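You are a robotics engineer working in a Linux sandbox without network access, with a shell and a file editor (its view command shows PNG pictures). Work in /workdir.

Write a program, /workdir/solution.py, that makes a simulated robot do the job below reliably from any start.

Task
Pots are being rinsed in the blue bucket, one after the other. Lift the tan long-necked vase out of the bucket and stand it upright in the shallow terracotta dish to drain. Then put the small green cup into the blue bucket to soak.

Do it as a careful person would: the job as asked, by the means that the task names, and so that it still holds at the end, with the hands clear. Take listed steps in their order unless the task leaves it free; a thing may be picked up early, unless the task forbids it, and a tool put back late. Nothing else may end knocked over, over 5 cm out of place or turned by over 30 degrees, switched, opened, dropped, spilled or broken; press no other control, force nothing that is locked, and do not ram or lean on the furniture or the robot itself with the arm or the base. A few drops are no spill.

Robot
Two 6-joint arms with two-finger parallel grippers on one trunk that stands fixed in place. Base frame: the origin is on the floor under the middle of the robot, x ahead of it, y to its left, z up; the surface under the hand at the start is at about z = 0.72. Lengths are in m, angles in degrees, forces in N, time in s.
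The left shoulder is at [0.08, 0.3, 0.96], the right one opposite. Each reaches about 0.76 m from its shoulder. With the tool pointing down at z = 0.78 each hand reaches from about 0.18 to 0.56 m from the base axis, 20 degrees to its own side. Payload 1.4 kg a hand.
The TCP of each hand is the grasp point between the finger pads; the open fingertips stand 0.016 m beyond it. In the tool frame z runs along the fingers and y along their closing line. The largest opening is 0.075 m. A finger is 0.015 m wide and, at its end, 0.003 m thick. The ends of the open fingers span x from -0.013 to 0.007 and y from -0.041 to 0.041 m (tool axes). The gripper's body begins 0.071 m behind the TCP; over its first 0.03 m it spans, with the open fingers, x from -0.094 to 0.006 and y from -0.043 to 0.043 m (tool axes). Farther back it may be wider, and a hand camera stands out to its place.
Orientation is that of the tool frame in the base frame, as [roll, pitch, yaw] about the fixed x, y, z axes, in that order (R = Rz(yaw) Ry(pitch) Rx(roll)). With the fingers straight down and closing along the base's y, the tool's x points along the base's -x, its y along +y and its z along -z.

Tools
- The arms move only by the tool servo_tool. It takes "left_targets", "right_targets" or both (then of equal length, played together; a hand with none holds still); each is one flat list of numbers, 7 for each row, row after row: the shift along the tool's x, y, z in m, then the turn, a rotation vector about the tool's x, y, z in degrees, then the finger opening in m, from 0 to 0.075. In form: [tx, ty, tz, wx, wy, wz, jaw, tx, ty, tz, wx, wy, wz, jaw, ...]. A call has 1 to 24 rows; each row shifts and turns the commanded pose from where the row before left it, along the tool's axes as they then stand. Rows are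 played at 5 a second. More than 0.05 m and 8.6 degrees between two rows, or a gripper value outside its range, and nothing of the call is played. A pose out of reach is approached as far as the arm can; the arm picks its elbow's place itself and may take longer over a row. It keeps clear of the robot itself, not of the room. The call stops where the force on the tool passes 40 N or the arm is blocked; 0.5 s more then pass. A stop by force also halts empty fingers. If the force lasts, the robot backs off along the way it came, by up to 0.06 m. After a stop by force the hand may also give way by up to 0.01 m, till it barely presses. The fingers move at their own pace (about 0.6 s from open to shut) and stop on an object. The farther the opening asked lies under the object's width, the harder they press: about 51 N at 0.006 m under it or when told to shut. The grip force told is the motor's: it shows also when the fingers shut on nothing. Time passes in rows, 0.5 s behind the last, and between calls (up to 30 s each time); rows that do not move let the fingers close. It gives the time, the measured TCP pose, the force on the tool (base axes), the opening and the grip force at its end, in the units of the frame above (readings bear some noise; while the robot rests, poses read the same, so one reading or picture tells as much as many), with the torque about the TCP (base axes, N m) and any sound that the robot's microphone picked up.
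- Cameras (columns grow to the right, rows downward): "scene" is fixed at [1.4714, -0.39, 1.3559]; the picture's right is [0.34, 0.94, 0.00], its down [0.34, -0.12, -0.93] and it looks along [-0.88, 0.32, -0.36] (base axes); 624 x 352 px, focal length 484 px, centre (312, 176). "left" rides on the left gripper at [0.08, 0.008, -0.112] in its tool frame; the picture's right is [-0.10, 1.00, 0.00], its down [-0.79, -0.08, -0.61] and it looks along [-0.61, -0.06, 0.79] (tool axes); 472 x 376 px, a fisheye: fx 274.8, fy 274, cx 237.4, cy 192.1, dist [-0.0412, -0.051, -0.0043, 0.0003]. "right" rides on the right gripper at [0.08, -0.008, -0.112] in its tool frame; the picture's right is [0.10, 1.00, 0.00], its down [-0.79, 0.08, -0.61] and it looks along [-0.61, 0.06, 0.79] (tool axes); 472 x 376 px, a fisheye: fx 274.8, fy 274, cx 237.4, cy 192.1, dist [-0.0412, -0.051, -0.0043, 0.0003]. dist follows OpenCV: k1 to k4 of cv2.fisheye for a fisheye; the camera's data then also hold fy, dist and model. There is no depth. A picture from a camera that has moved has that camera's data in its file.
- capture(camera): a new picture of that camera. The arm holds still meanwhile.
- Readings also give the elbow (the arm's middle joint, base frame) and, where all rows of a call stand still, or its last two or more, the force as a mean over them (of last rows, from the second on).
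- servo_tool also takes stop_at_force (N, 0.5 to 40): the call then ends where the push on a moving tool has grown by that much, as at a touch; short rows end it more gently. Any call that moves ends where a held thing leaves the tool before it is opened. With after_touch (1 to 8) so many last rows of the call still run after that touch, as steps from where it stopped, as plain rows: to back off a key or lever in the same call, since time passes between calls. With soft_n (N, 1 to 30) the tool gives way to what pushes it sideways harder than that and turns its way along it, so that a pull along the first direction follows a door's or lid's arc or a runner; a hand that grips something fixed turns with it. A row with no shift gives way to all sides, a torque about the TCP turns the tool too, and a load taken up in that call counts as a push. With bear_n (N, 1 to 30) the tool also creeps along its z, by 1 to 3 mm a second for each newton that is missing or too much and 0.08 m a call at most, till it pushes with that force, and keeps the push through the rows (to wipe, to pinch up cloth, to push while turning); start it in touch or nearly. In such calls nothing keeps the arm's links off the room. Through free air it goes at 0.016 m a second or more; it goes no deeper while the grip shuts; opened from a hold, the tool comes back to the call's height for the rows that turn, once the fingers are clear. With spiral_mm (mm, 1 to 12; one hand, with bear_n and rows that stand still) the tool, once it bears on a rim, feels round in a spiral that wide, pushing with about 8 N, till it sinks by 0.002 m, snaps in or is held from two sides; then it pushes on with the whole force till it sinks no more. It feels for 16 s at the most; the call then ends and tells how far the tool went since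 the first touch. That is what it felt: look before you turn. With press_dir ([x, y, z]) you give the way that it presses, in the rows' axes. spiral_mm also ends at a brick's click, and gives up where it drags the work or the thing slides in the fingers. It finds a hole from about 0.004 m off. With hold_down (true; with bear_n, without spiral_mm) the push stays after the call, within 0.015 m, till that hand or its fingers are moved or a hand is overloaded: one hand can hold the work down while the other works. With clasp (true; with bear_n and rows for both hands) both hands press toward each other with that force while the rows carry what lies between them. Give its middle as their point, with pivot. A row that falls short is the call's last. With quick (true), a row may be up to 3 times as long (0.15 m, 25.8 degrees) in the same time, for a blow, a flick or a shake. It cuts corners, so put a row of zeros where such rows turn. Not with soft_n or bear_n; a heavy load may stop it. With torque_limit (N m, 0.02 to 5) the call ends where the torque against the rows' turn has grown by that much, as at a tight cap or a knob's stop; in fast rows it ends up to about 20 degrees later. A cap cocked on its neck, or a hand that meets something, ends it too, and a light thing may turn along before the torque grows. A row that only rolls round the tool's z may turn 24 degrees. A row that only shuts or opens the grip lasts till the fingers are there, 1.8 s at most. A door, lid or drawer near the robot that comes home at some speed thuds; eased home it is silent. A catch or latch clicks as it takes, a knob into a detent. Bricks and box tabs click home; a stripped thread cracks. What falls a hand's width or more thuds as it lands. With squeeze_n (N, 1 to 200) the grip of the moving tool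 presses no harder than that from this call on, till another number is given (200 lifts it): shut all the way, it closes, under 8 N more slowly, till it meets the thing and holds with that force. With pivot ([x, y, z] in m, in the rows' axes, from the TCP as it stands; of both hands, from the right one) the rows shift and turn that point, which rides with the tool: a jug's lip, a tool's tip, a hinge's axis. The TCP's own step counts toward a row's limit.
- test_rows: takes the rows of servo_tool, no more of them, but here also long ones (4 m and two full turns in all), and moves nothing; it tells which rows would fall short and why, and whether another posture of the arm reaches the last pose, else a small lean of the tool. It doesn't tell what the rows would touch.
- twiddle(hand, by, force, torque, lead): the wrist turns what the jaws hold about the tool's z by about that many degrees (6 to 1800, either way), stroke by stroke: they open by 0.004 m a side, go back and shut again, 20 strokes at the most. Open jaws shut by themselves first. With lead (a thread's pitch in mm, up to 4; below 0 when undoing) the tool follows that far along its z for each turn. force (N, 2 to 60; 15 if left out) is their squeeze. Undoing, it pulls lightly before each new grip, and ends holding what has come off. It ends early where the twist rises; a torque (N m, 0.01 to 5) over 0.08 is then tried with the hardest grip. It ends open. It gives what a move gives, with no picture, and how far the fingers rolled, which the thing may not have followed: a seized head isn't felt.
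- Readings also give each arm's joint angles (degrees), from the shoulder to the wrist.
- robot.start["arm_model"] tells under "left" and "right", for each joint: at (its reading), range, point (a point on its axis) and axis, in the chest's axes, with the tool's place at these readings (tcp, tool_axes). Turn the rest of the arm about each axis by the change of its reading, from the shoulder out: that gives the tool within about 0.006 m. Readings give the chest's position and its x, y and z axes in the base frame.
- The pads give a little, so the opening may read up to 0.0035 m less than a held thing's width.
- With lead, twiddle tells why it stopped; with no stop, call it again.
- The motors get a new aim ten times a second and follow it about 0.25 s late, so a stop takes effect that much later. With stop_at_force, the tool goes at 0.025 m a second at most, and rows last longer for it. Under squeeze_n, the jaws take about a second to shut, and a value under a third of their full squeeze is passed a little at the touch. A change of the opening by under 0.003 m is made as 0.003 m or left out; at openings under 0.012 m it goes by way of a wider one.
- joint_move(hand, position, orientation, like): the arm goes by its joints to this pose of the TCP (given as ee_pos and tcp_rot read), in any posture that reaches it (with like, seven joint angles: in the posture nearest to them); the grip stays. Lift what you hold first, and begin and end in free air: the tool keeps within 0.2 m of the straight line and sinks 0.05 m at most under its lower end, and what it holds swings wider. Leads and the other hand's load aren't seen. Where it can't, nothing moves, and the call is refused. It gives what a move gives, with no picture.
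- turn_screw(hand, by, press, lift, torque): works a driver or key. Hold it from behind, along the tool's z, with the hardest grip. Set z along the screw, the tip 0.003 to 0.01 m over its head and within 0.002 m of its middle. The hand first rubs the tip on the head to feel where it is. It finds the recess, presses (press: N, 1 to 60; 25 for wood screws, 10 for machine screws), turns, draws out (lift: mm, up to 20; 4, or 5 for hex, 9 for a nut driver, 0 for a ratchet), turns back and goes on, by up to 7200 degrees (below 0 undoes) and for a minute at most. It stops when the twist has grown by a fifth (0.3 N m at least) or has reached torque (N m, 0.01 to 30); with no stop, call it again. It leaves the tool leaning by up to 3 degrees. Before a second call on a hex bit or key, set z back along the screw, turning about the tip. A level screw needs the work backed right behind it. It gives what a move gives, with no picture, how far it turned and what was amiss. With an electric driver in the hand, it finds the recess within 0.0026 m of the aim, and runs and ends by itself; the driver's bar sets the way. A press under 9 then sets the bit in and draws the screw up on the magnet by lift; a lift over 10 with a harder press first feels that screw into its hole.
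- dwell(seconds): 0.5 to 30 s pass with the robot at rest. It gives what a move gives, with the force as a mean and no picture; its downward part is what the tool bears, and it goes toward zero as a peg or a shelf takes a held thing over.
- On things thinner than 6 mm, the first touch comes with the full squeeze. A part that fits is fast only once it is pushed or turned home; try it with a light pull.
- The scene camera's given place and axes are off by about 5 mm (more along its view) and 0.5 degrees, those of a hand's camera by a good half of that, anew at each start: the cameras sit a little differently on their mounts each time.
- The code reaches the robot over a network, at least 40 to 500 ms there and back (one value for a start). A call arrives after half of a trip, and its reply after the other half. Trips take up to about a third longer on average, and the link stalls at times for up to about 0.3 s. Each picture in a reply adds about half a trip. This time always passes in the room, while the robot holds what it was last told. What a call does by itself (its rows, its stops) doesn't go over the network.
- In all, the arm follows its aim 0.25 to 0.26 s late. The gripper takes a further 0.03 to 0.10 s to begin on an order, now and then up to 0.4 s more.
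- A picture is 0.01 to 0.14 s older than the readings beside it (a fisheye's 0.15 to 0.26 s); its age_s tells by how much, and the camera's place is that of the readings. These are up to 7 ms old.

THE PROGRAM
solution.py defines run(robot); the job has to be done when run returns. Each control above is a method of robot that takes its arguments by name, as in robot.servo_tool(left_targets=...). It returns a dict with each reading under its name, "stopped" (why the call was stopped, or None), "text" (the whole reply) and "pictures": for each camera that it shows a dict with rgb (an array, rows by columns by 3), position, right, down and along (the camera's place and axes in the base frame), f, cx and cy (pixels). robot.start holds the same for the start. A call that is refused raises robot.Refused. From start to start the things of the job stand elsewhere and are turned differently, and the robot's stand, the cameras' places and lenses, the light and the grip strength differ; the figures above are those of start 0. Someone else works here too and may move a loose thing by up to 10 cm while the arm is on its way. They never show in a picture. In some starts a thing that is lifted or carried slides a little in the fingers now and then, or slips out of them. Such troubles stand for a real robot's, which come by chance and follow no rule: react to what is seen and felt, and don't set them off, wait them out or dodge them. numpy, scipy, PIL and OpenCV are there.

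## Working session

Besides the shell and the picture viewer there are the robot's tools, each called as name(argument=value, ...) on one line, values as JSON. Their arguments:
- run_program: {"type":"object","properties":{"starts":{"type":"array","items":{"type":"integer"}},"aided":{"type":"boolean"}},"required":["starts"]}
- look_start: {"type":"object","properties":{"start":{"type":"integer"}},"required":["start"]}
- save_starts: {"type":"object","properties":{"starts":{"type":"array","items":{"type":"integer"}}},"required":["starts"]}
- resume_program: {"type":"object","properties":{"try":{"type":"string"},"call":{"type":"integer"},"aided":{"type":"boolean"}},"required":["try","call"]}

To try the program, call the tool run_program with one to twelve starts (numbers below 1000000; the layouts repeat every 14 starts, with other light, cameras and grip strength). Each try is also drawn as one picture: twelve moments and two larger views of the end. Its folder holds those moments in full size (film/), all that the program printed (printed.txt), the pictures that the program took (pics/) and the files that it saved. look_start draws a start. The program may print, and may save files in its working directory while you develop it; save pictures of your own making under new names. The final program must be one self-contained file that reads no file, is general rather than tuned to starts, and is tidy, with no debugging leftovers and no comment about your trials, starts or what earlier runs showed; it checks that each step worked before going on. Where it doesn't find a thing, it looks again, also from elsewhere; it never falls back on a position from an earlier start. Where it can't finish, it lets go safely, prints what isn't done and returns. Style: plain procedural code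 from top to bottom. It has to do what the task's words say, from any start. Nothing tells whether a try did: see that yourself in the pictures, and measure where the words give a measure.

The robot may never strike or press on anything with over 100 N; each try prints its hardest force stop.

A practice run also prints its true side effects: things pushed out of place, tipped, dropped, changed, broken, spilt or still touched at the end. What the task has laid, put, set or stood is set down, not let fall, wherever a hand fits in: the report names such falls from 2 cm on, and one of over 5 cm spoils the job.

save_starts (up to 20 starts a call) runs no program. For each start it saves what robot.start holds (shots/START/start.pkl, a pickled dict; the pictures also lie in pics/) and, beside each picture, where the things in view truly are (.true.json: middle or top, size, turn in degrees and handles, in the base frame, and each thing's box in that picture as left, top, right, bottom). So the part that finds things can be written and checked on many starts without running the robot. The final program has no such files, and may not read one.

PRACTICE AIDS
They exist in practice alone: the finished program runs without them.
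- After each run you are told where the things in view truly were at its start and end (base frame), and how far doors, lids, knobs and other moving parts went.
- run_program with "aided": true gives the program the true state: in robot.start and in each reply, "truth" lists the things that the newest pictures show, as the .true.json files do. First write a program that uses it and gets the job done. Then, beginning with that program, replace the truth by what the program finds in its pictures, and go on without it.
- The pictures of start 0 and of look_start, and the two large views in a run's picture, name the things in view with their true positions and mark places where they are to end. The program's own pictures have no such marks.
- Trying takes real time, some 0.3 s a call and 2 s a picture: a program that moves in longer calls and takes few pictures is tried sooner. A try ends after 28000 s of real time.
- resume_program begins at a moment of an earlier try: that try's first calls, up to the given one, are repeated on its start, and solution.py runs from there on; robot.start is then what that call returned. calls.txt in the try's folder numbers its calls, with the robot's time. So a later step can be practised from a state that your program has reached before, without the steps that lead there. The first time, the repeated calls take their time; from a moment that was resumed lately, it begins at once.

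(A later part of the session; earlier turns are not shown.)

```bash
cd /workdir; sed -n 330,900p dev/main.py
```

```text
def scene_picture(arm):
    return prepare(arm["robot"].capture(camera="scene")["pictures"]["scene"], arm["scene_white"])


def hand_picture(arm):
    """A picture from the hand's camera, with the hand's known slant taken out and its own gripper masked."""
    pic = prepare(arm["robot"].capture(camera=arm["name"])["pictures"][arm["name"]], arm["white"])
    upright = arm["rotation"] @ arm["slant"].T @ arm["rotation"].T
    pic["position"] = arm["position"] + upright.T @ (pic["position"] - arm["position"])
    pic["axes"] = pic["axes"] @ upright
    for part in gripper_parts(arm["opening"]):
        hide(pic, part @ arm["rotation"].T + arm["position"])
    return pic


def level_by(arm, seen):
    """Takes a standing thing's axis for the true vertical and corrects the hand's reading; gives the thing's foot."""
    upright = turn_between(seen["axis"], UP)
    arm["slant"] = arm["slant"] @ arm["rotation"].T @ upright @ arm["rotation"]
    arm["rotation"] = upright @ arm["rotation"]
    return arm["position"] + upright @ (seen["foot"] - arm["position"])


# ---------------------------------------------------------------- moving
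# A stance is the level direction that the hand faces, the least tilt of its fingers and, if any, their roll.

def take_readings(arm, reply):
    name = arm["name"]
    arm["position"] = np.array(reply[name + "_ee_pos"])
    arm["rotation"] = Rotation.from_euler("xyz", reply[name + "_tcp_rot"], degrees=True).as_matrix() @ arm["slant"]
    arm["opening"] = reply[name + "_opening"]


def play(arm, rows, **options):
    """Plays rows; tells whether they all ran."""
    for first in range(0, len(rows), 24):
        targets = [float(value) for row in rows[first:first + 24] for value in (*row, arm["jaw"])]
        reply = arm["robot"].servo_tool(**{arm["name"] + "_targets": targets}, **options)
        take_readings(arm, reply)
        if reply["stopped"]:
            arm["aim"] = arm["position"], arm["rotation"] @ arm["slant"].T
            return False
    return True


def move(arm, position, stance, pace=0.04):
    """Shifts the command, by at most pace (m) a row, by what the hand lacks of a pose: so the sag is carried along."""
    start, start_rotation = arm["aim"]
    lack = attitude(stance[0], tilt_to_reach(arm, position, *stance), *stance[2:]) @ arm["rotation"].T
    arm["aim"] = position + lack @ (start - arm["position"]), lack @ start_rotation
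    arm["stance"] = stance
    shift = start_rotation.T @ (arm["aim"][0] - start)
    turn = start_rotation.T @ Rotation.from_matrix(lack).as_rotvec()
    count = int(1.5 * max(np.linalg.norm(shift) / pace, np.linalg.norm(turn) / (3.2 * pace))) + 1
    share = np.linspace(0, 1, count + 1)
    share = share * share * (3 - 2 * share)
    rows = [[*Rotation.from_rotvec(-a * turn).apply(shift * (b - a)), *np.degrees(turn * (b - a))]
            for a, b in zip(share, share[1:])]
    return play(arm, rows + [[0] * 6])


def settle(arm, position, stance, tolerance=0.004, pace=0.04):
    """Moves to a pose and corrects for friction and sag; it does not push on against something in the way."""
    corrected = 0
    for _ in range(5):
        if not move(arm, position, stance, pace):
            return
        miss = np.linalg.norm(position - arm["position"])
        corrected += miss
        if miss < tolerance or corrected > 0.05:
            return


def set_jaw(arm, opening):
    if opening != arm["jaw"]:
        arm["jaw"] = opening
        play(arm, [[0] * 6] * 4)


def shut_jaw(arm):
    """Shuts the fingers softly, so as not to jolt what they meet, and then squeezes."""
    arm["jaw"] = 0
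    for squeeze in (3, 200):
        play(arm, [[0] * 6] * 4, squeeze_n=squeeze)


def travel(arm, position, stance):
    """Takes the empty hand to a pose, crossing the table at a height that is clear of the things."""
    if apart(position, arm["position"]) > 0.04:
        for place, place_stance in ((arm["position"], arm["stance"]), (position, stance)):
            if place[2] < CLEAR - 0.02:
                move(arm, at_height(place, CLEAR), place_stance)
    settle(arm, position, stance, 0.008)


def park(arm):
    """Withdraws the hand upward and toward its own side."""
    ahead = unit(np.array([1.0, 0.3 * np.sign(arm["base"][1]), 0.0]))
    travel(arm, at_height(arm["base"] + 0.25 * ahead, CLEAR + 0.02), (ahead, 35))


def view(arm, place, swerve=0, back=0.13, roll=0):
    """Takes the empty hand to where its camera looks down on a place; gives the picture."""
    ahead = outward(arm, place, swerve)
    travel(arm, at_height(place - back * ahead, CLEAR), (ahead, 25, roll))
    set_jaw(arm, OPEN)
    return hand_picture(arm)


def locate(arm, look):
    """Looks in the scene camera's picture, then in the hand camera's from several lookouts; gives a fit, or None."""
    seen = look(scene_picture(arm))
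    side = np.sign(arm["base"][1])
    for x, y in ((0.6, 0.2), (0.52, 0.0), (0.42, 0.15), (0.45, 0.35), (0.62, 0.35)):
        seen = seen or look(view(arm, np.array([x, side * y, TABLE])))
    if seen is None:
        park(arm)
        seen = look(scene_picture(arm))
    return seen


# ---------------------------------------------------------------- handling

def holds(arm):
    return arm["jaw"] == 0 and arm["opening"] > 0.02


def grasp(arm, thing, foot, axis, look, offset, stance, stages):
    """Closes in on a thing stage by stage, looking anew at each, and grips it; tells whether it is held.

    The offset leads from the thing's foot to the grip. A stage tells how far back from the grip and how far over it
    the hand stops, and how much less it tilts there. Where the thing has gone, the hand backs off.
    """
    ahead, tilt, *roll = stance
    stops = [(offset - back * ahead + over * UP, (ahead, tilt - less, *roll)) for back, over, less in stages]
    travel(arm, foot + stops[0][0], stops[0][1])
    set_jaw(arm, OPEN)
    for stage, (stop, stop_stance) in enumerate(stops + [(offset, stance)] * 3):
        if stage > 0:
            settle(arm, foot + stop, stop_stance, 0.005 if stage < len(stops) else 0.003, 0.02)
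        seen = look(foot)
        if seen is None or apart(seen, foot) > (0.07 if stage == 0 else 0.025):
            break
        foot = seen
        if np.linalg.norm(foot + offset - arm["position"]) < 0.005:
            shut_jaw(arm)
            arm["held"], arm["hang"] = thing, arm["rotation"].T @ np.column_stack([foot - arm["position"], axis])
            arm["source"] = at_height(foot + offset, arm["position"][2] - held_length(arm)), held_length(arm), stance
            if holds(arm):
                return True
            set_jaw(arm, OPEN)
            break
    move(arm, at_height(arm["position"], foot[2] + stops[0][0][2]), arm["stance"], 0.02)
    return False


def held_pose(arm):
    """The foot and the axis of the held thing."""
    foot, axis = (arm["rotation"] @ arm["hang"]).T
    return arm["position"] + foot, axis


def held_length(arm):
    """How far the held thing reaches under the TCP."""
    return arm["position"][2] - surface(arm["held"], *held_pose(arm))[..., 2].min()


def climb(arm, z, sound=lambda: True):
    """Rises straight up in short steps, so that sag and friction do not take the hand aside, while all is sound."""
    start = arm["position"]
    for _ in range(40):
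        height = arm["position"][2]
        if height > z - 0.004:
            return True
        under_way = height > start[2] + 0.012
        ran = move(arm, at_height(start, min(z, height + (0.025 if under_way else 0.008))), arm["stance"], 0.015)
        if not ran or (under_way and not sound()):
            break
    return False


def lift(arm, watch, most_slide):
    """Lifts the held thing higher than the bucket's rim, watching it; stops where it slides too far or is lost."""
    ground, length, _ = arm["source"]

    def sound():
        if holds(arm):
            watch(arm)
        return holds(arm) and held_length(arm) < length + most_slide

    return all(climb(arm, ground[2] + CARRY + held_length(arm), sound) for _ in range(2))


def lower(arm, position, stance):
    """Lowers the hand toward a position until it is borne from below; gives how far above that was, or None."""
    for _ in range(45):
        height = arm["position"][2]
        if not holds(arm):
            break
        step = np.clip(0.6 * (height - position[2] - 0.01), 0.005, 0.025)
        move(arm, at_height(position, height - step), stance, 0.015)
        if height - arm["position"][2] < 0.4 * step and arm["aim"][0][2] < arm["position"][2] - 0.004:
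            return arm["position"][2] - position[2]
    return None


def let_go(arm):
    """Opens the fingers, which hold nothing or a thing that stands, and takes them off it upward."""
    set_jaw(arm, OPEN)
    move(arm, arm["position"] + 0.09 * UP - 0.04 * arm["stance"][0], arm["stance"], 0.02)


def put_back(arm):
    """Sets the held thing down where it was taken from."""
    ground, _, stance = arm["source"]
    if apart(ground, arm["position"]) > 0.025:
        high = ground + (CARRY + held_length(arm)) * UP
        climb(arm, high[2])
        settle(arm, high, stance, pace=0.02)
    lower(arm, ground + held_length(arm) * UP, stance)
    let_go(arm)


# ---------------------------------------------------------------- the vase

def grasp_vase(arm, vase, axis, stance):
    """Takes the vase by its neck, which is to lie along an axis; tells whether it is held."""
    def look(foot):
        pic = hand_picture(arm)
        neck = find(pic, NECK, foot, 0.04, axis) or find_vase(pic, foot)
        if neck is None or angle_between(neck["axis"], axis) > MOST_LEAN:
            return None
        return neck["foot"] + VASE_GRIP * (neck["axis"] - axis)

    foot = vase["foot"] + VASE_GRIP * (vase["axis"] - axis)
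    return grasp(arm, VASE, foot, axis, look, VASE_GRIP * axis, stance, [(0.09, 0.085, 15), (0.05, 0.02, 0)])


def right_vase(arm, vase, swerve):
    """Takes a vase that leans in the bucket, turns it upright about its belly and lets it stand."""
    ahead = outward(arm, vase["foot"], swerve)
    tilt = round((angle_between(vase["axis"], ahead) + 20) / 2)
    if grasp_vase(arm, vase, vase["axis"], (ahead, tilt, roll_across(vase["axis"], ahead, tilt))):
        foot, axis = held_pose(arm)
        belly, upright = foot + BELLY * axis, turn_between(axis, UP)
        along = upright @ arm["rotation"][:, 2]
        stance = unit(at_height(along, 0)), round(angle_between(along, -UP))
        settle(arm, belly + upright @ (arm["position"] - belly), stance, pace=0.01)
        let_go(arm)


def watch_vase(arm):
    """Measures how far the held vase has slid, by where its colour ends at the lip."""
    pic = hand_picture(arm)
    foot, axis = held_pose(arm)
    gripped = foot + ((arm["position"] - foot) @ axis) * axis
    aside = unit(np.cross(pic["position"] - gripped, axis))
    radius, height = VASE["outline"][-1]
    overs = np.arange(-0.006, height - VASE_GRIP + 0.007, 0.0005)
    front = gripped + radius * np.cross(axis, aside) + np.outer(overs, axis)
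    strip = front[:, None] + np.outer(np.linspace(-0.005, 0.005, 7), aside)
    like = sample(likeness(pic, VASE) * pic["usable"], project(pic, strip)).mean(1)
    drop = np.convolve(like, [-1] * 8 + [1] * 8, "valid") / 8
    if drop.max() > 0.5:
        foot = gripped + (overs[7 + drop.argmax()] - height) * axis
        arm["hang"][:, 0] = (foot - arm["position"]) @ arm["rotation"]


def stand_vase(arm, dish, dish_in_scene):
    """Carries the lifted vase over the dish, following it if it is moved, and lowers it; tells whether it stands."""
    ground, _, (_, tilt) = arm["source"]
    floor = ground[2] + DISH["floor"] - BUCKET["floor"]
    for over in (CARRY, 0.065):
        for _ in range(3):
            settle(arm, at_height(dish, floor + over + held_length(arm)), (outward(arm, dish), tilt), 0.008, 0.02)
            if not holds(arm):
                return False
            watch_vase(arm)
            pic = scene_picture(arm)
            hide(pic, surface(VASE, *held_pose(arm), girth=1.4))
            seen = dish_in_scene and find(pic, DISH, dish_in_scene["foot"])
            if not seen or apart(seen["foot"], dish_in_scene["foot"]) < 0.015:
                break
            dish, dish_in_scene = dish + seen["foot"] - dish_in_scene["foot"], seen
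    short = lower(arm, at_height(dish, floor + held_length(arm)), (outward(arm, dish), tilt))
    return short is not None and short < 0.015


def vase_in_dish(arm, place):
    """Looks whether the vase stands upright on the floor of the dish at a place."""
    pic = view(arm, place)
    neck = find(pic, NECK, at_height(place, TABLE + DISH["floor"]), 0.05)
    if neck is None:
        return False
    hide(pic, surface(VASE, neck["foot"], neck["axis"]))
    dish = find(pic, DISH, at_height(place, TABLE))
    if dish is None:
        return False
    aside = np.cross(neck["foot"] + VASE_GRIP * neck["axis"] - dish["foot"], dish["axis"])
    return np.linalg.norm(aside) < 0.035 and angle_between(neck["axis"], dish["axis"]) < MOST_LEAN


def drain_vase(arm):
    """Lifts the vase out of the bucket and stands it in the dish; tells whether it stands there."""
    for swerve in SWERVES:
        dish, vase = locate(arm, lambda pic: find(pic, DISH)), locate(arm, find_vase)
        if dish is None or vase is None:
            return False
        dish = find(view(arm, dish["foot"], swerve), DISH, at_height(dish["foot"], TABLE))
        if dish is None:
            continue
        dish = level_by(arm, dish)
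        dish_in_scene = find(scene_picture(arm), DISH, at_height(dish, TABLE), 0.07)
        vase = find_vase(view(arm, vase["foot"], swerve, 0.1), at_height(vase["foot"], TABLE))
        if vase is None:
            continue
        if angle_between(vase["axis"], UP) > MOST_LEAN:
            right_vase(arm, vase, swerve)
            continue
        # The tilt has to stay the same all the way, for the vase to stay upright.
        ahead = outward(arm, vase["foot"], swerve)
        tilt = max(tilt_to_reach(arm, at_height(place, TABLE + 0.38), facing, VASE_TILT)
                   for place, facing in ((vase["foot"], ahead), (dish, outward(arm, dish))))
        if not grasp_vase(arm, vase, UP, (ahead, tilt)):
            continue
        lifted = lift(arm, watch_vase, 0.035)
        if not (lifted and stand_vase(arm, dish, dish_in_scene)) and holds(arm):
            put_back(arm)
            continue
        place = arm["position"]
        let_go(arm)
        if lifted and vase_in_dish(arm, place):
            return True
    return False


# ---------------------------------------------------------------- the cup

def hand_points(rotation):
    """Points all through the open hand with its camera, from the TCP, in base axes."""
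    return np.vstack([*gripper_parts(OPEN), CAMERA]) @ rotation.T


def standing_grip(arm, foot, ahead):
    """Offset, stance and stages for taking the standing cup near its rim."""
    offset = CUP_GRIP * UP - CUP_AHEAD * ahead
    stance = ahead, tilt_to_reach(arm, foot + offset, ahead, CUP_TILT)
    return offset, stance, [(0.07, 0.135, 10), (0.015, 0.045, 0)]


def lying_grip(arm, foot, axis, ahead):
    """Offset, stance and stages for taking the lying cup across its girth, with the fingertips just off the table."""
    offset, tilt = CUP_HEIGHT / 2 * axis, LYING_TILT
    for _ in range(3):
        roll = roll_across(axis, ahead, tilt)
        tilt = tilt_to_reach(arm, foot + offset, ahead, LYING_TILT, roll)
    rotation = attitude(ahead, tilt, roll)
    over = max(0.006, -hand_points(rotation)[:, 2].min() - 0.022)
    # Taken toward its far end, it will hang low and in the middle of the bucket.
    offset = offset - 0.007 * np.sign(axis @ rotation[:, 0]) * axis + over * UP
    stages = [(way * np.sin(np.radians(tilt)), way * np.cos(np.radians(tilt)), 0) for way in (0.15, 0.055)]
    return offset, (ahead, tilt, roll), stages


def grasp_cup(arm, cup, bucket, swerve):
    """Takes the cup, standing or lying, from a side where the hand keeps off the bucket; tells whether it is held."""
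    seen = find_cup(view(arm, cup, swerve))
    if seen is None:
        return False
    standing = seen["axis"][2] > 0.7
    cup, axis = (level_by(arm, seen), UP) if standing else (seen["foot"], unit(at_height(seen["axis"], 0)))

    def look(foot):
        pic = hand_picture(arm)
        seen = find(pic, CUP, foot, 0.03, axis)
        if seen is None or seen["edge"] < 0.55 or angle_between(seen["axis"], axis) > 15:
            return None
        return level_by(arm, seen) if standing else seen["foot"] + CUP_HEIGHT / 2 * (seen["axis"] - axis)

    def grip(degrees):
        ahead = outward(arm, cup, degrees)
        return standing_grip(arm, cup, ahead) if standing else lying_grip(arm, cup, axis, ahead)

    def merit(degrees):
        """How well the hand keeps off the bucket when it faces so far aside; a deep grip is best."""
        offset, stance, stages = grip(degrees)
        way = np.linspace(0 * UP, stages[0][1] * UP - stages[0][0] * stance[0], 6)
        hand = (hand_points(attitude(*stance))[:, None] + cup + offset + way).reshape(-1, 3)
        gap = np.maximum(np.linalg.norm((hand - bucket)[:, :2], axis=1) - RIM_RADIUS, hand[:, 2] - TABLE - RIM_HEIGHT)
        return min(gap.min(), 0.02) - 0.0002 * abs(degrees - swerve) - offset[2]

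    return grasp(arm, CUP, cup, axis, look, *grip(max(range(-60, 61, 10), key=merit)))


def watch_cup(arm):
    """Measures anew how the held cup hangs, for it may slide; gives the picture, with the cup masked."""
    pic = hand_picture(arm)
    foot, axis = held_pose(arm)
    like = likeness(pic, CUP)
    seen = best_fit(fit(pic, like, CUP, foot - slide * UP, axis) for slide in (0, 0.012, 0.024))
    if seen:
        arm["hang"] = arm["rotation"].T @ np.column_stack([seen["foot"] - arm["position"], seen["axis"]])
    hide(pic, surface(CUP, *held_pose(arm), girth=1.1))
    return pic


def enter_bucket(arm, bucket):
    """Brings the held cup into the bucket's mouth stage by stage, looking anew at each; gives the bucket, or None."""
    stages = [(0.06, 0.04), (0.0, 0.025), (0.0, -0.035)]
    stage = 0
    for _ in range(10):
        back, over = stages[stage]
        ahead = outward(arm, bucket)
        position = bucket + (IN_BUCKET - back) * ahead + (RIM_HEIGHT + over + max(held_length(arm), CUP_GRIP)) * UP
        if stage == 0:
            climb(arm, min(position[2], arm["position"][2] + 0.08))
        settle(arm, position, (ahead, CUP_TILT), 0.008, 0.03)
        seen = holds(arm) and find(watch_cup(arm), BUCKET, bucket)
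        if not seen:
            return None
        # The held cup lies midway between the fingers: what it seems to lie aside is the camera's error.
        seen = level_by(arm, seen) - (arm["hang"][1] @ [1, CUP_HEIGHT / 2]) * arm["rotation"][:, 1]
        moved, bucket = apart(seen, bucket), seen
        if moved > (0.04, 0.02, 0.02)[stage]:
            stage = 0
        elif stage == len(stages) - 1:
            return bucket
        else:
            stage += 1
    return None


def sink_cup(arm, bucket):
    """Sets the held cup down in the bucket and takes the hand out; it keeps the cup where it gets no depth."""
    for most_short in (0.015, 0.015, 0.035):
        bucket = enter_bucket(arm, bucket)
        if bucket is None:
            break
        ahead = outward(arm, bucket)
        place = bucket + IN_BUCKET * ahead + (BUCKET["floor"] + max(held_length(arm), CUP_GRIP)) * UP
        short = lower(arm, place, (ahead, CUP_TILT))
        if short is not None and short < most_short:
            set_jaw(arm, arm["opening"] + 0.006)
        climb(arm, bucket[2] + RIM_HEIGHT + 0.04)
        if not holds(arm):
            break


def cup_in_bucket(arm, place):
    """Looks into the bucket at a place for the cup's colour; rolled aside, the camera looks down more steeply."""
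    for back, roll in ((0.05, 70), (0.02, 70), (0.03, -70)):
        pic = view(arm, place, 0, back, roll)
        bucket = find(pic, BUCKET, at_height(place, TABLE))
        if bucket:
            inside = project(pic, surface(BUCKET, bucket["foot"], bucket["axis"], girth=0.45)[:10])
            if sample(likeness(pic, CUP) * pic["usable"], inside).mean() > 0.05:
                return True
    return False


def soak_cup(arm):
    """Puts the cup into the bucket; tells whether it is seen there."""
    for swerve in SWERVES:
        bucket = locate(arm, lambda pic: find(pic, BUCKET))
        if bucket is None:
            return False
        bucket, cup = bucket["foot"], locate(arm, find_cup)
        if cup is None or apart(cup["foot"], bucket) < RIM_RADIUS:
            return cup_in_bucket(arm, bucket)
        if grasp_cup(arm, cup["foot"], bucket, swerve) and lift(arm, watch_cup, 0.011):
            sink_cup(arm, bucket)
            if not holds(arm) and cup_in_bucket(arm, bucket):
                return True
        if holds(arm):
            put_back(arm)
        park(arm)
    return False


# ---------------------------------------------------------------- the job

def new_arm(robot, name):
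    start = robot.start
    model = start["arm_model"][name]
    base, shoulder, _, elbow, wrist = np.array(model["point"][:5])
    arm = {"robot": robot, "name": name, "jaw": OPEN, "slant": np.eye(3), "stance": (np.array([1.0, 0.0, 0.0]), 0),
           "base": at_height(base, shoulder[2]) + start["chest position"], "shoulder_out": apart(shoulder, base),
           "length": np.linalg.norm(elbow - shoulder) + np.linalg.norm(wrist - elbow),
           "wrist": np.array(model["tool_axes"]) @ (wrist - model["tcp"])}
    take_readings(arm, start)
    arm["aim"] = arm["position"], arm["rotation"]
    pic = prepare(start["pictures"][name], 0)
    for part in gripper_parts(arm["opening"]):
        hide(pic, part @ arm["rotation"].T + arm["position"])
    arm["white"] = table_colour(pic)
    arm["scene_white"] = table_colour(prepare(start["pictures"]["scene"], 0))
    return arm


def run(robot):
    left, right = new_arm(robot, "left"), new_arm(robot, "right")
    drained = drain_vase(left)
    park(left)
    if not drained:
        print("Not done: the vase is not standing in the dish, and the cup is not in the bucket.")
        return
    soaked = soak_cup(right)
    park(right)
    print("Done." if soaked else "Not done: the vase stands in the dish, but the cup is not seen in the bucket.")
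```

```bash
cd /workdir; cat dev/wrap.py; cat dev/ev.py; cat dev/tr; cat dev/t_lib.py; cat dev/t_close2.py; ls runs | tail -20
```

```text
# ======== development logging (not part of the final program) ========
import pickle as _pk, sys as _sys, traceback as _tb
_LOG=[]; _OUT=[]; _CUR={'pic':None,'T':{}}
_N={'long-necked vase':'vase','small slop tub':'tub','terracotta dish':'dish','green cup':'cup'}
def _chain():
    f=_sys._getframe(2); n=[]
    while f and f.f_code.co_name!='run':
        if not f.f_code.co_name.startswith(('_','<')) and f.f_code.co_name not in ('play','command','move','g','drain_vase','soak_cup','hand_picture','scene_picture','sound','look'): n.append(f.f_code.co_name)
        f=f.f_back
    return '/'.join(n[::-1])
def _tr(r):
    s=''
    for t in r.get('truth') or []:
        n=_N.get(t['name'])
        if n:
            v=(tuple(t['centre']),t['tilt'],t['foot_top_z'][0])
            if _CUR['T'].get(n)!=v: s+=' %s(%.3f %.3f z%.3f t%d)'%(n,*v[0][:2],v[2],v[1])
            _CUR['T'][n]=v
    return s
class _Proxy:
    def __init__(s,r): s.r=r; s.start=r.start; s.Refused=r.Refused; s.n=0; _OUT.append('start'+_tr(r.start))
    def servo_tool(s,**k):
        r=s.r.servo_tool(**k); s.n+=1
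        h='left' if 'left_targets' in k else 'right'
        arm=_sys._getframe(1).f_locals.get('arm')
        p=np.array(r[h+'_ee_pos']); b=(arm['aim'][0]-p)*1000 if arm else p*0
        ex=[l for l in r['text'].split('\n') if ':' not in l or not l.startswith(('left','right','t:','chest'))]
        _OUT.append('%3d %5.1f %-44s %s %.3f %.3f %.3f lag %3.0f %3.0f %3.0f o%.4f Fz%.0f%s%s%s'%(s.n,r['t'],_chain(),h[0],*p,*b,r[h+'_opening'],r[h+'_wrist_force'][2],_tr(r),' STOP '+str(r['stopped']) if r['stopped'] else '',' TEXT '+str(ex) if ex else ''))
        return r
    def capture(s,**k):
        r=s.r.capture(**k); s.n+=1; _CUR['n']=s.n; _CUR['cam']=k['camera']
        _OUT.append('%3d       %-44s capture %s%s'%(s.n,_chain(),k['camera'],_tr(r)))
        return r
    def __getattr__(s,a):
        def f(**k):
            r=getattr(s.r,a)(**k); s.n+=1; _OUT.append('%3d %s %s'%(s.n,a,r['text'][:300] if a=='test_rows' else '')); return r
        return f
def _name(thing):
    return next((k for k,v in globals().items() if v is thing and k.isupper()),'?')
def _wrap(fn):
    def g(pic,thing,*a,**k):
        top=not _CUR.get('in'); _CUR['in']=True
        try: r=fn(pic,thing,*a,**k)
        finally:
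            if top: _CUR['in']=False
        if top:
            n=_name(thing); t=_CUR['T'].get({'BUCKET':'tub','NECK':'vase','BELLY':'vase'}.get(n,n.lower()))
            H=thing['outline'][-1][1]
            if r: _OUT.append('            %s %s: %s err %s ax %s e%.2f f%.2f d%.1f'%(fn.__name__,n,r['foot'].round(3),((r['foot']+r['axis']*H/2-t[0])*1000).round() if t else '',np.degrees(r['axis'][:2]).round(1) if r['axis'][2]>0.7 else 'LYING'+str(r['axis'].round(2)),r['edge'],r['fill'],r['doubt']*1000))
            else: _OUT.append('            %s %s: NONE'%(fn.__name__,n))
            _LOG.append(dict(n=_CUR.get('n'),cam=_CUR.get('cam'),fn=fn.__name__,thing=n,args=(a,k),res=r,truth=dict(_CUR['T']),chain=_chain(),
                pic={x:(y.astype(np.uint8) if x in('rgb','usable') else y) for x,y in pic.items() if x!='chroma'},white=_CUR.get('white')))
        return r
    return g
find=_wrap(find)
_fc=find_cup
def _find_cup(pic,thing): return _fc(pic)
_find_cup.__name__='find_cup'
_fcw=_wrap(_find_cup)
def find_cup(pic): return _fcw(pic,CUP)
def _ret(fn):
    def _g(*a,**k):
        r=fn(*a,**k)
        _OUT.append('         => %s %s'%(fn.__name__,np.round(r,3) if isinstance(r,(np.ndarray,float)) else (r['foot'].round(3),r['axis'].round(2)) if isinstance(r,dict) else r))
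        return r
    return _g
for _n in ('grasp','lift','lower','stand_vase','vase_in_dish','cup_in_bucket','enter_bucket','locate','drain_vase','soak_cup','level_by','find_neck_in','find_vase'):
    if _n in globals(): globals()[_n]=_ret(globals()[_n])
_wg=watch_cup; _wv=watch_vase; _bf=best_fit
def best_fit(fits):
    fits=list(fits); r=_bf(fits); _CUR['fits']=fits; _CUR['best']=r
    return r
def watch_vase(arm):
    h=arm['hang'].copy(); _wv(arm)
    _OUT.append('            grip VASE len %.4f %s'%(held_length(arm),'NOFIT?' if (h==arm['hang']).all() else ''))
def watch_cup(arm):
    thing=CUP; pic=_wg(arm); b=_CUR['best']; f,a=held_pose(arm)
    _OUT.append('            grip %s len %.4f ax %s %s'%(_name(thing),held_length(arm),np.degrees(a[:2]).round(1),'e%.2f f%.2f d%.1f'%(b['edge'],b['fill'],b['doubt']*1000) if b else 'NOFIT '+str([(round(x['edge'],2),round(x['fill'],2)) for x in _CUR['fits'] if x])))
    return pic
_prep=prepare
def prepare(raw,white):
    _CUR['white']=white
    return _prep(raw,white)
_run=run
def run(robot):
    try: _run(_Proxy(robot))
    except Exception:
        _OUT.append(_tb.format_exc()); print(_tb.format_exc()[-600:])
    open('trace.txt','w').write('\n'.join(_OUT)+'\n'); _pk.dump(_LOG,open('log.pkl','wb'))
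import re,sys,glob
for f in sorted(sum([glob.glob(a+'/trace.txt') for a in sys.argv[1:]],[]),key=lambda s:(s.split('_')[0],int(re.findall(r'start(\d+)',s)[0]))):
    prev={};out=[];held=None;last=None
    for l in open(f):
        m=re.match(r'\s*(\d+)\s+([\d.]+) (\S+)\s+([lr]) ([-\d.]+) ([-\d.]+) ([-\d.]+) lag.*? o([\d.]+)',l)
        n=l.split()[0] if l.split() else ''
        for k,x,y,z,t in re.findall(r'(\w+)\(([-\d.]+) ([-\d.]+) z([-\d.]+) t(\d+)\)',l):
            v=tuple(map(float,(x,y,z,t)))
            grip=m and float(m[8])<0.0525 and float(m[8])>0.02 and ((m[4]=='l')==(k=='vase')) and k in('vase','cup')
            if grip:
                d=float(m[7])-v[2]
                if last and last[0]==k and (abs(d-last[1])>0.005 or abs(v[3]-last[2])>4): out.append('%s:%s slide %.0f t%d z%.3f'%(n,k,(d-last[1])*1000,v[3],v[2]))
                last=(k,d,v[3])
            else:
                if last and last[0]==k: last=None
                if k in prev and (((v[0]-prev[k][0])**2+(v[1]-prev[k][1])**2)**.5>0.008 or abs(v[2]-prev[k][2])>0.006): out.append('%s:%s moved %.0f %.0f %.0f t%d'%(n,k,*[(a-b)*1000 for a,b in zip(v[:3],prev[k])],v[3]))
            prev[k]=v
        if 'STOP' in l: out.append(n+':STOP')
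    d=((prev['vase'][0]-prev['dish'][0])**2+(prev['vase'][1]-prev['dish'][1])**2)**.5
    print(f.split('/')[1],'off %.0f'%(d*1000),'; '.join(out))
#!/bin/sh
sed 's/  */ /g' /workdir/runs/$1/trace.txt | grep -v -E "capture (left|right|scene)$" | cut -c1-${2:-140}

def _cup(r,name='green cup'):
    c=[t for t in r.get('truth') or [] if t['name']==name]
    return np.array(c[0]['centre']) if c else np.full(3,np.nan)
class _P:
    def __init__(s,r): s.r=r; s.start=r.start; s.last=r.start
    def servo_tool(s,**k): s.last=s.r.servo_tool(**k); return s.last
    def capture(s,**k): return s.r.capture(**k)
def _arm(robot,name,jaw,stance):
    y=0.3 if name=='left' else -0.3
    arm={'robot':_P(robot),'name':name,'jaw':jaw,'slant':np.eye(3),'stance':stance,'base':np.array([0.06,y,0.96]),'shoulder_out':0.02,
         'length':np.hypot(0.119,0.2357)+np.hypot(0.2421,0.0706),'wrist':np.array([-0.042,0,-0.2407])}
    take_readings(arm,robot.start); arm['aim']=arm['position'],arm['rotation']
    return arm
def _show(arm,tag,n=5,thing='green cup'):
    r=arm['robot'].last; h=arm['name']; p=arm['position']
    o=[_cup(r,thing)]+[_cup(arm['robot'].capture(camera='scene'),thing) for i in range(n)]
    print(tag,r.get('t'),p.round(3),'J',np.round(r.get(h+'_joint angles',[0]*7))[[1,3,4]],'STOP' if r.get('stopped') else '',' '.join('%.0f/%.0f'%((c-p)[:2]@outward(arm,p)[:2]*1000,(c-p)[2]*1000) for c in o))

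def run(robot):
    out=open('res.txt','w'); T={}
    class P:
        start=robot.start
        def servo_tool(s,**k): return s.note(robot.servo_tool(**k))
        def capture(s,**k): return s.note(robot.capture(**k))
        def note(s,r):
            for t in r.get('truth') or []: T[t['name']]=t
            return r
    p=P(); arm=new_arm(p,'left')
    dish=locate(arm,lambda pic:find(pic,DISH)); vase=locate(arm,find_vase)
    level_by(arm,find(view(arm,dish),DISH,at_height(dish,TABLE)))
    global shut_jaw
    class Stop(Exception): pass
    def stop(a): raise Stop
    shut_jaw=stop
    try: grasp_vase(arm,vase,dish)
    except Stop: pass
    tub=lambda:np.array(T['small slop tub']['centre']); V=lambda:T['long-necked vase']
    foot=arm['position']-VASE_GRIP*UP; ah0,tilt=arm['stance']; rng=np.random.default_rng(int(robot.start['left_ee_pos'][0]*1e4))
    rows=lambda o,n=3:[0,0,0,0,0,0,o]*n
    def look():
        n=find_vase(hand_picture(arm),foot); return n and n['foot']+VASE_GRIP*(n['axis']-UP)
    for k in range(110):
        ah=turned(ah0,rng.uniform(-8,8)); side=np.cross(UP,ah)
        settle(arm,foot+rng.uniform(0.166,0.188)*UP+rng.uniform(-0.005,0.014)*ah+rng.uniform(-0.004,0.004)*side,(ah,tilt),0.004,0.02)
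        f=look()
        if f is None: break
        foot=f; d=arm['position']-foot
        var=['direct','soft','step'][k%3]; t0=tub(); v0=np.array(V()['centre']); tilt0=V()['tilt']
        if var=='soft': p.servo_tool(left_targets=rows(0,4),squeeze_n=3)
        if var=='step': p.servo_tool(left_targets=rows(0.052,2)+sum([rows(o,2) for o in np.arange(0.049,0.03,-0.0031).tolist()],[]))
        t1=tub()
        r=p.servo_tool(left_targets=rows(0,4),squeeze_n=200); t2=tub(); tilt2=V()['tilt']
        take_readings(arm,p.servo_tool(left_targets=rows(OPEN,4))); t3=tub()
        n=lambda a:int(round(np.linalg.norm(a)*1000))
        print(var,'%.1f %.1f %.1f'%(d[2]*1000,d@ah*1000,d@side*1000),n(t1-t0),n(t2-t1),n(t3-t2),tilt0,tilt2,V()['tilt'],r['left_opening'],file=out,flush=True)
        foot=foot+t3-t0
        if V()['tilt']>9: break
035_start23
036_start23
037_start39
037_start40
037_start41
037_start42
037_start43
037_start44
037_start45
037_start46
037_start47
037_start48
037_start49
037_start50
038_start40
038_start42
038_start46
038_start47
038_start48
038_start50
```

```bash
cd /workdir; cat dev/main.py dev/wrap.py > solution.py; cp dev/main.py dev/main_v5.py
```

```text
(no output)
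```

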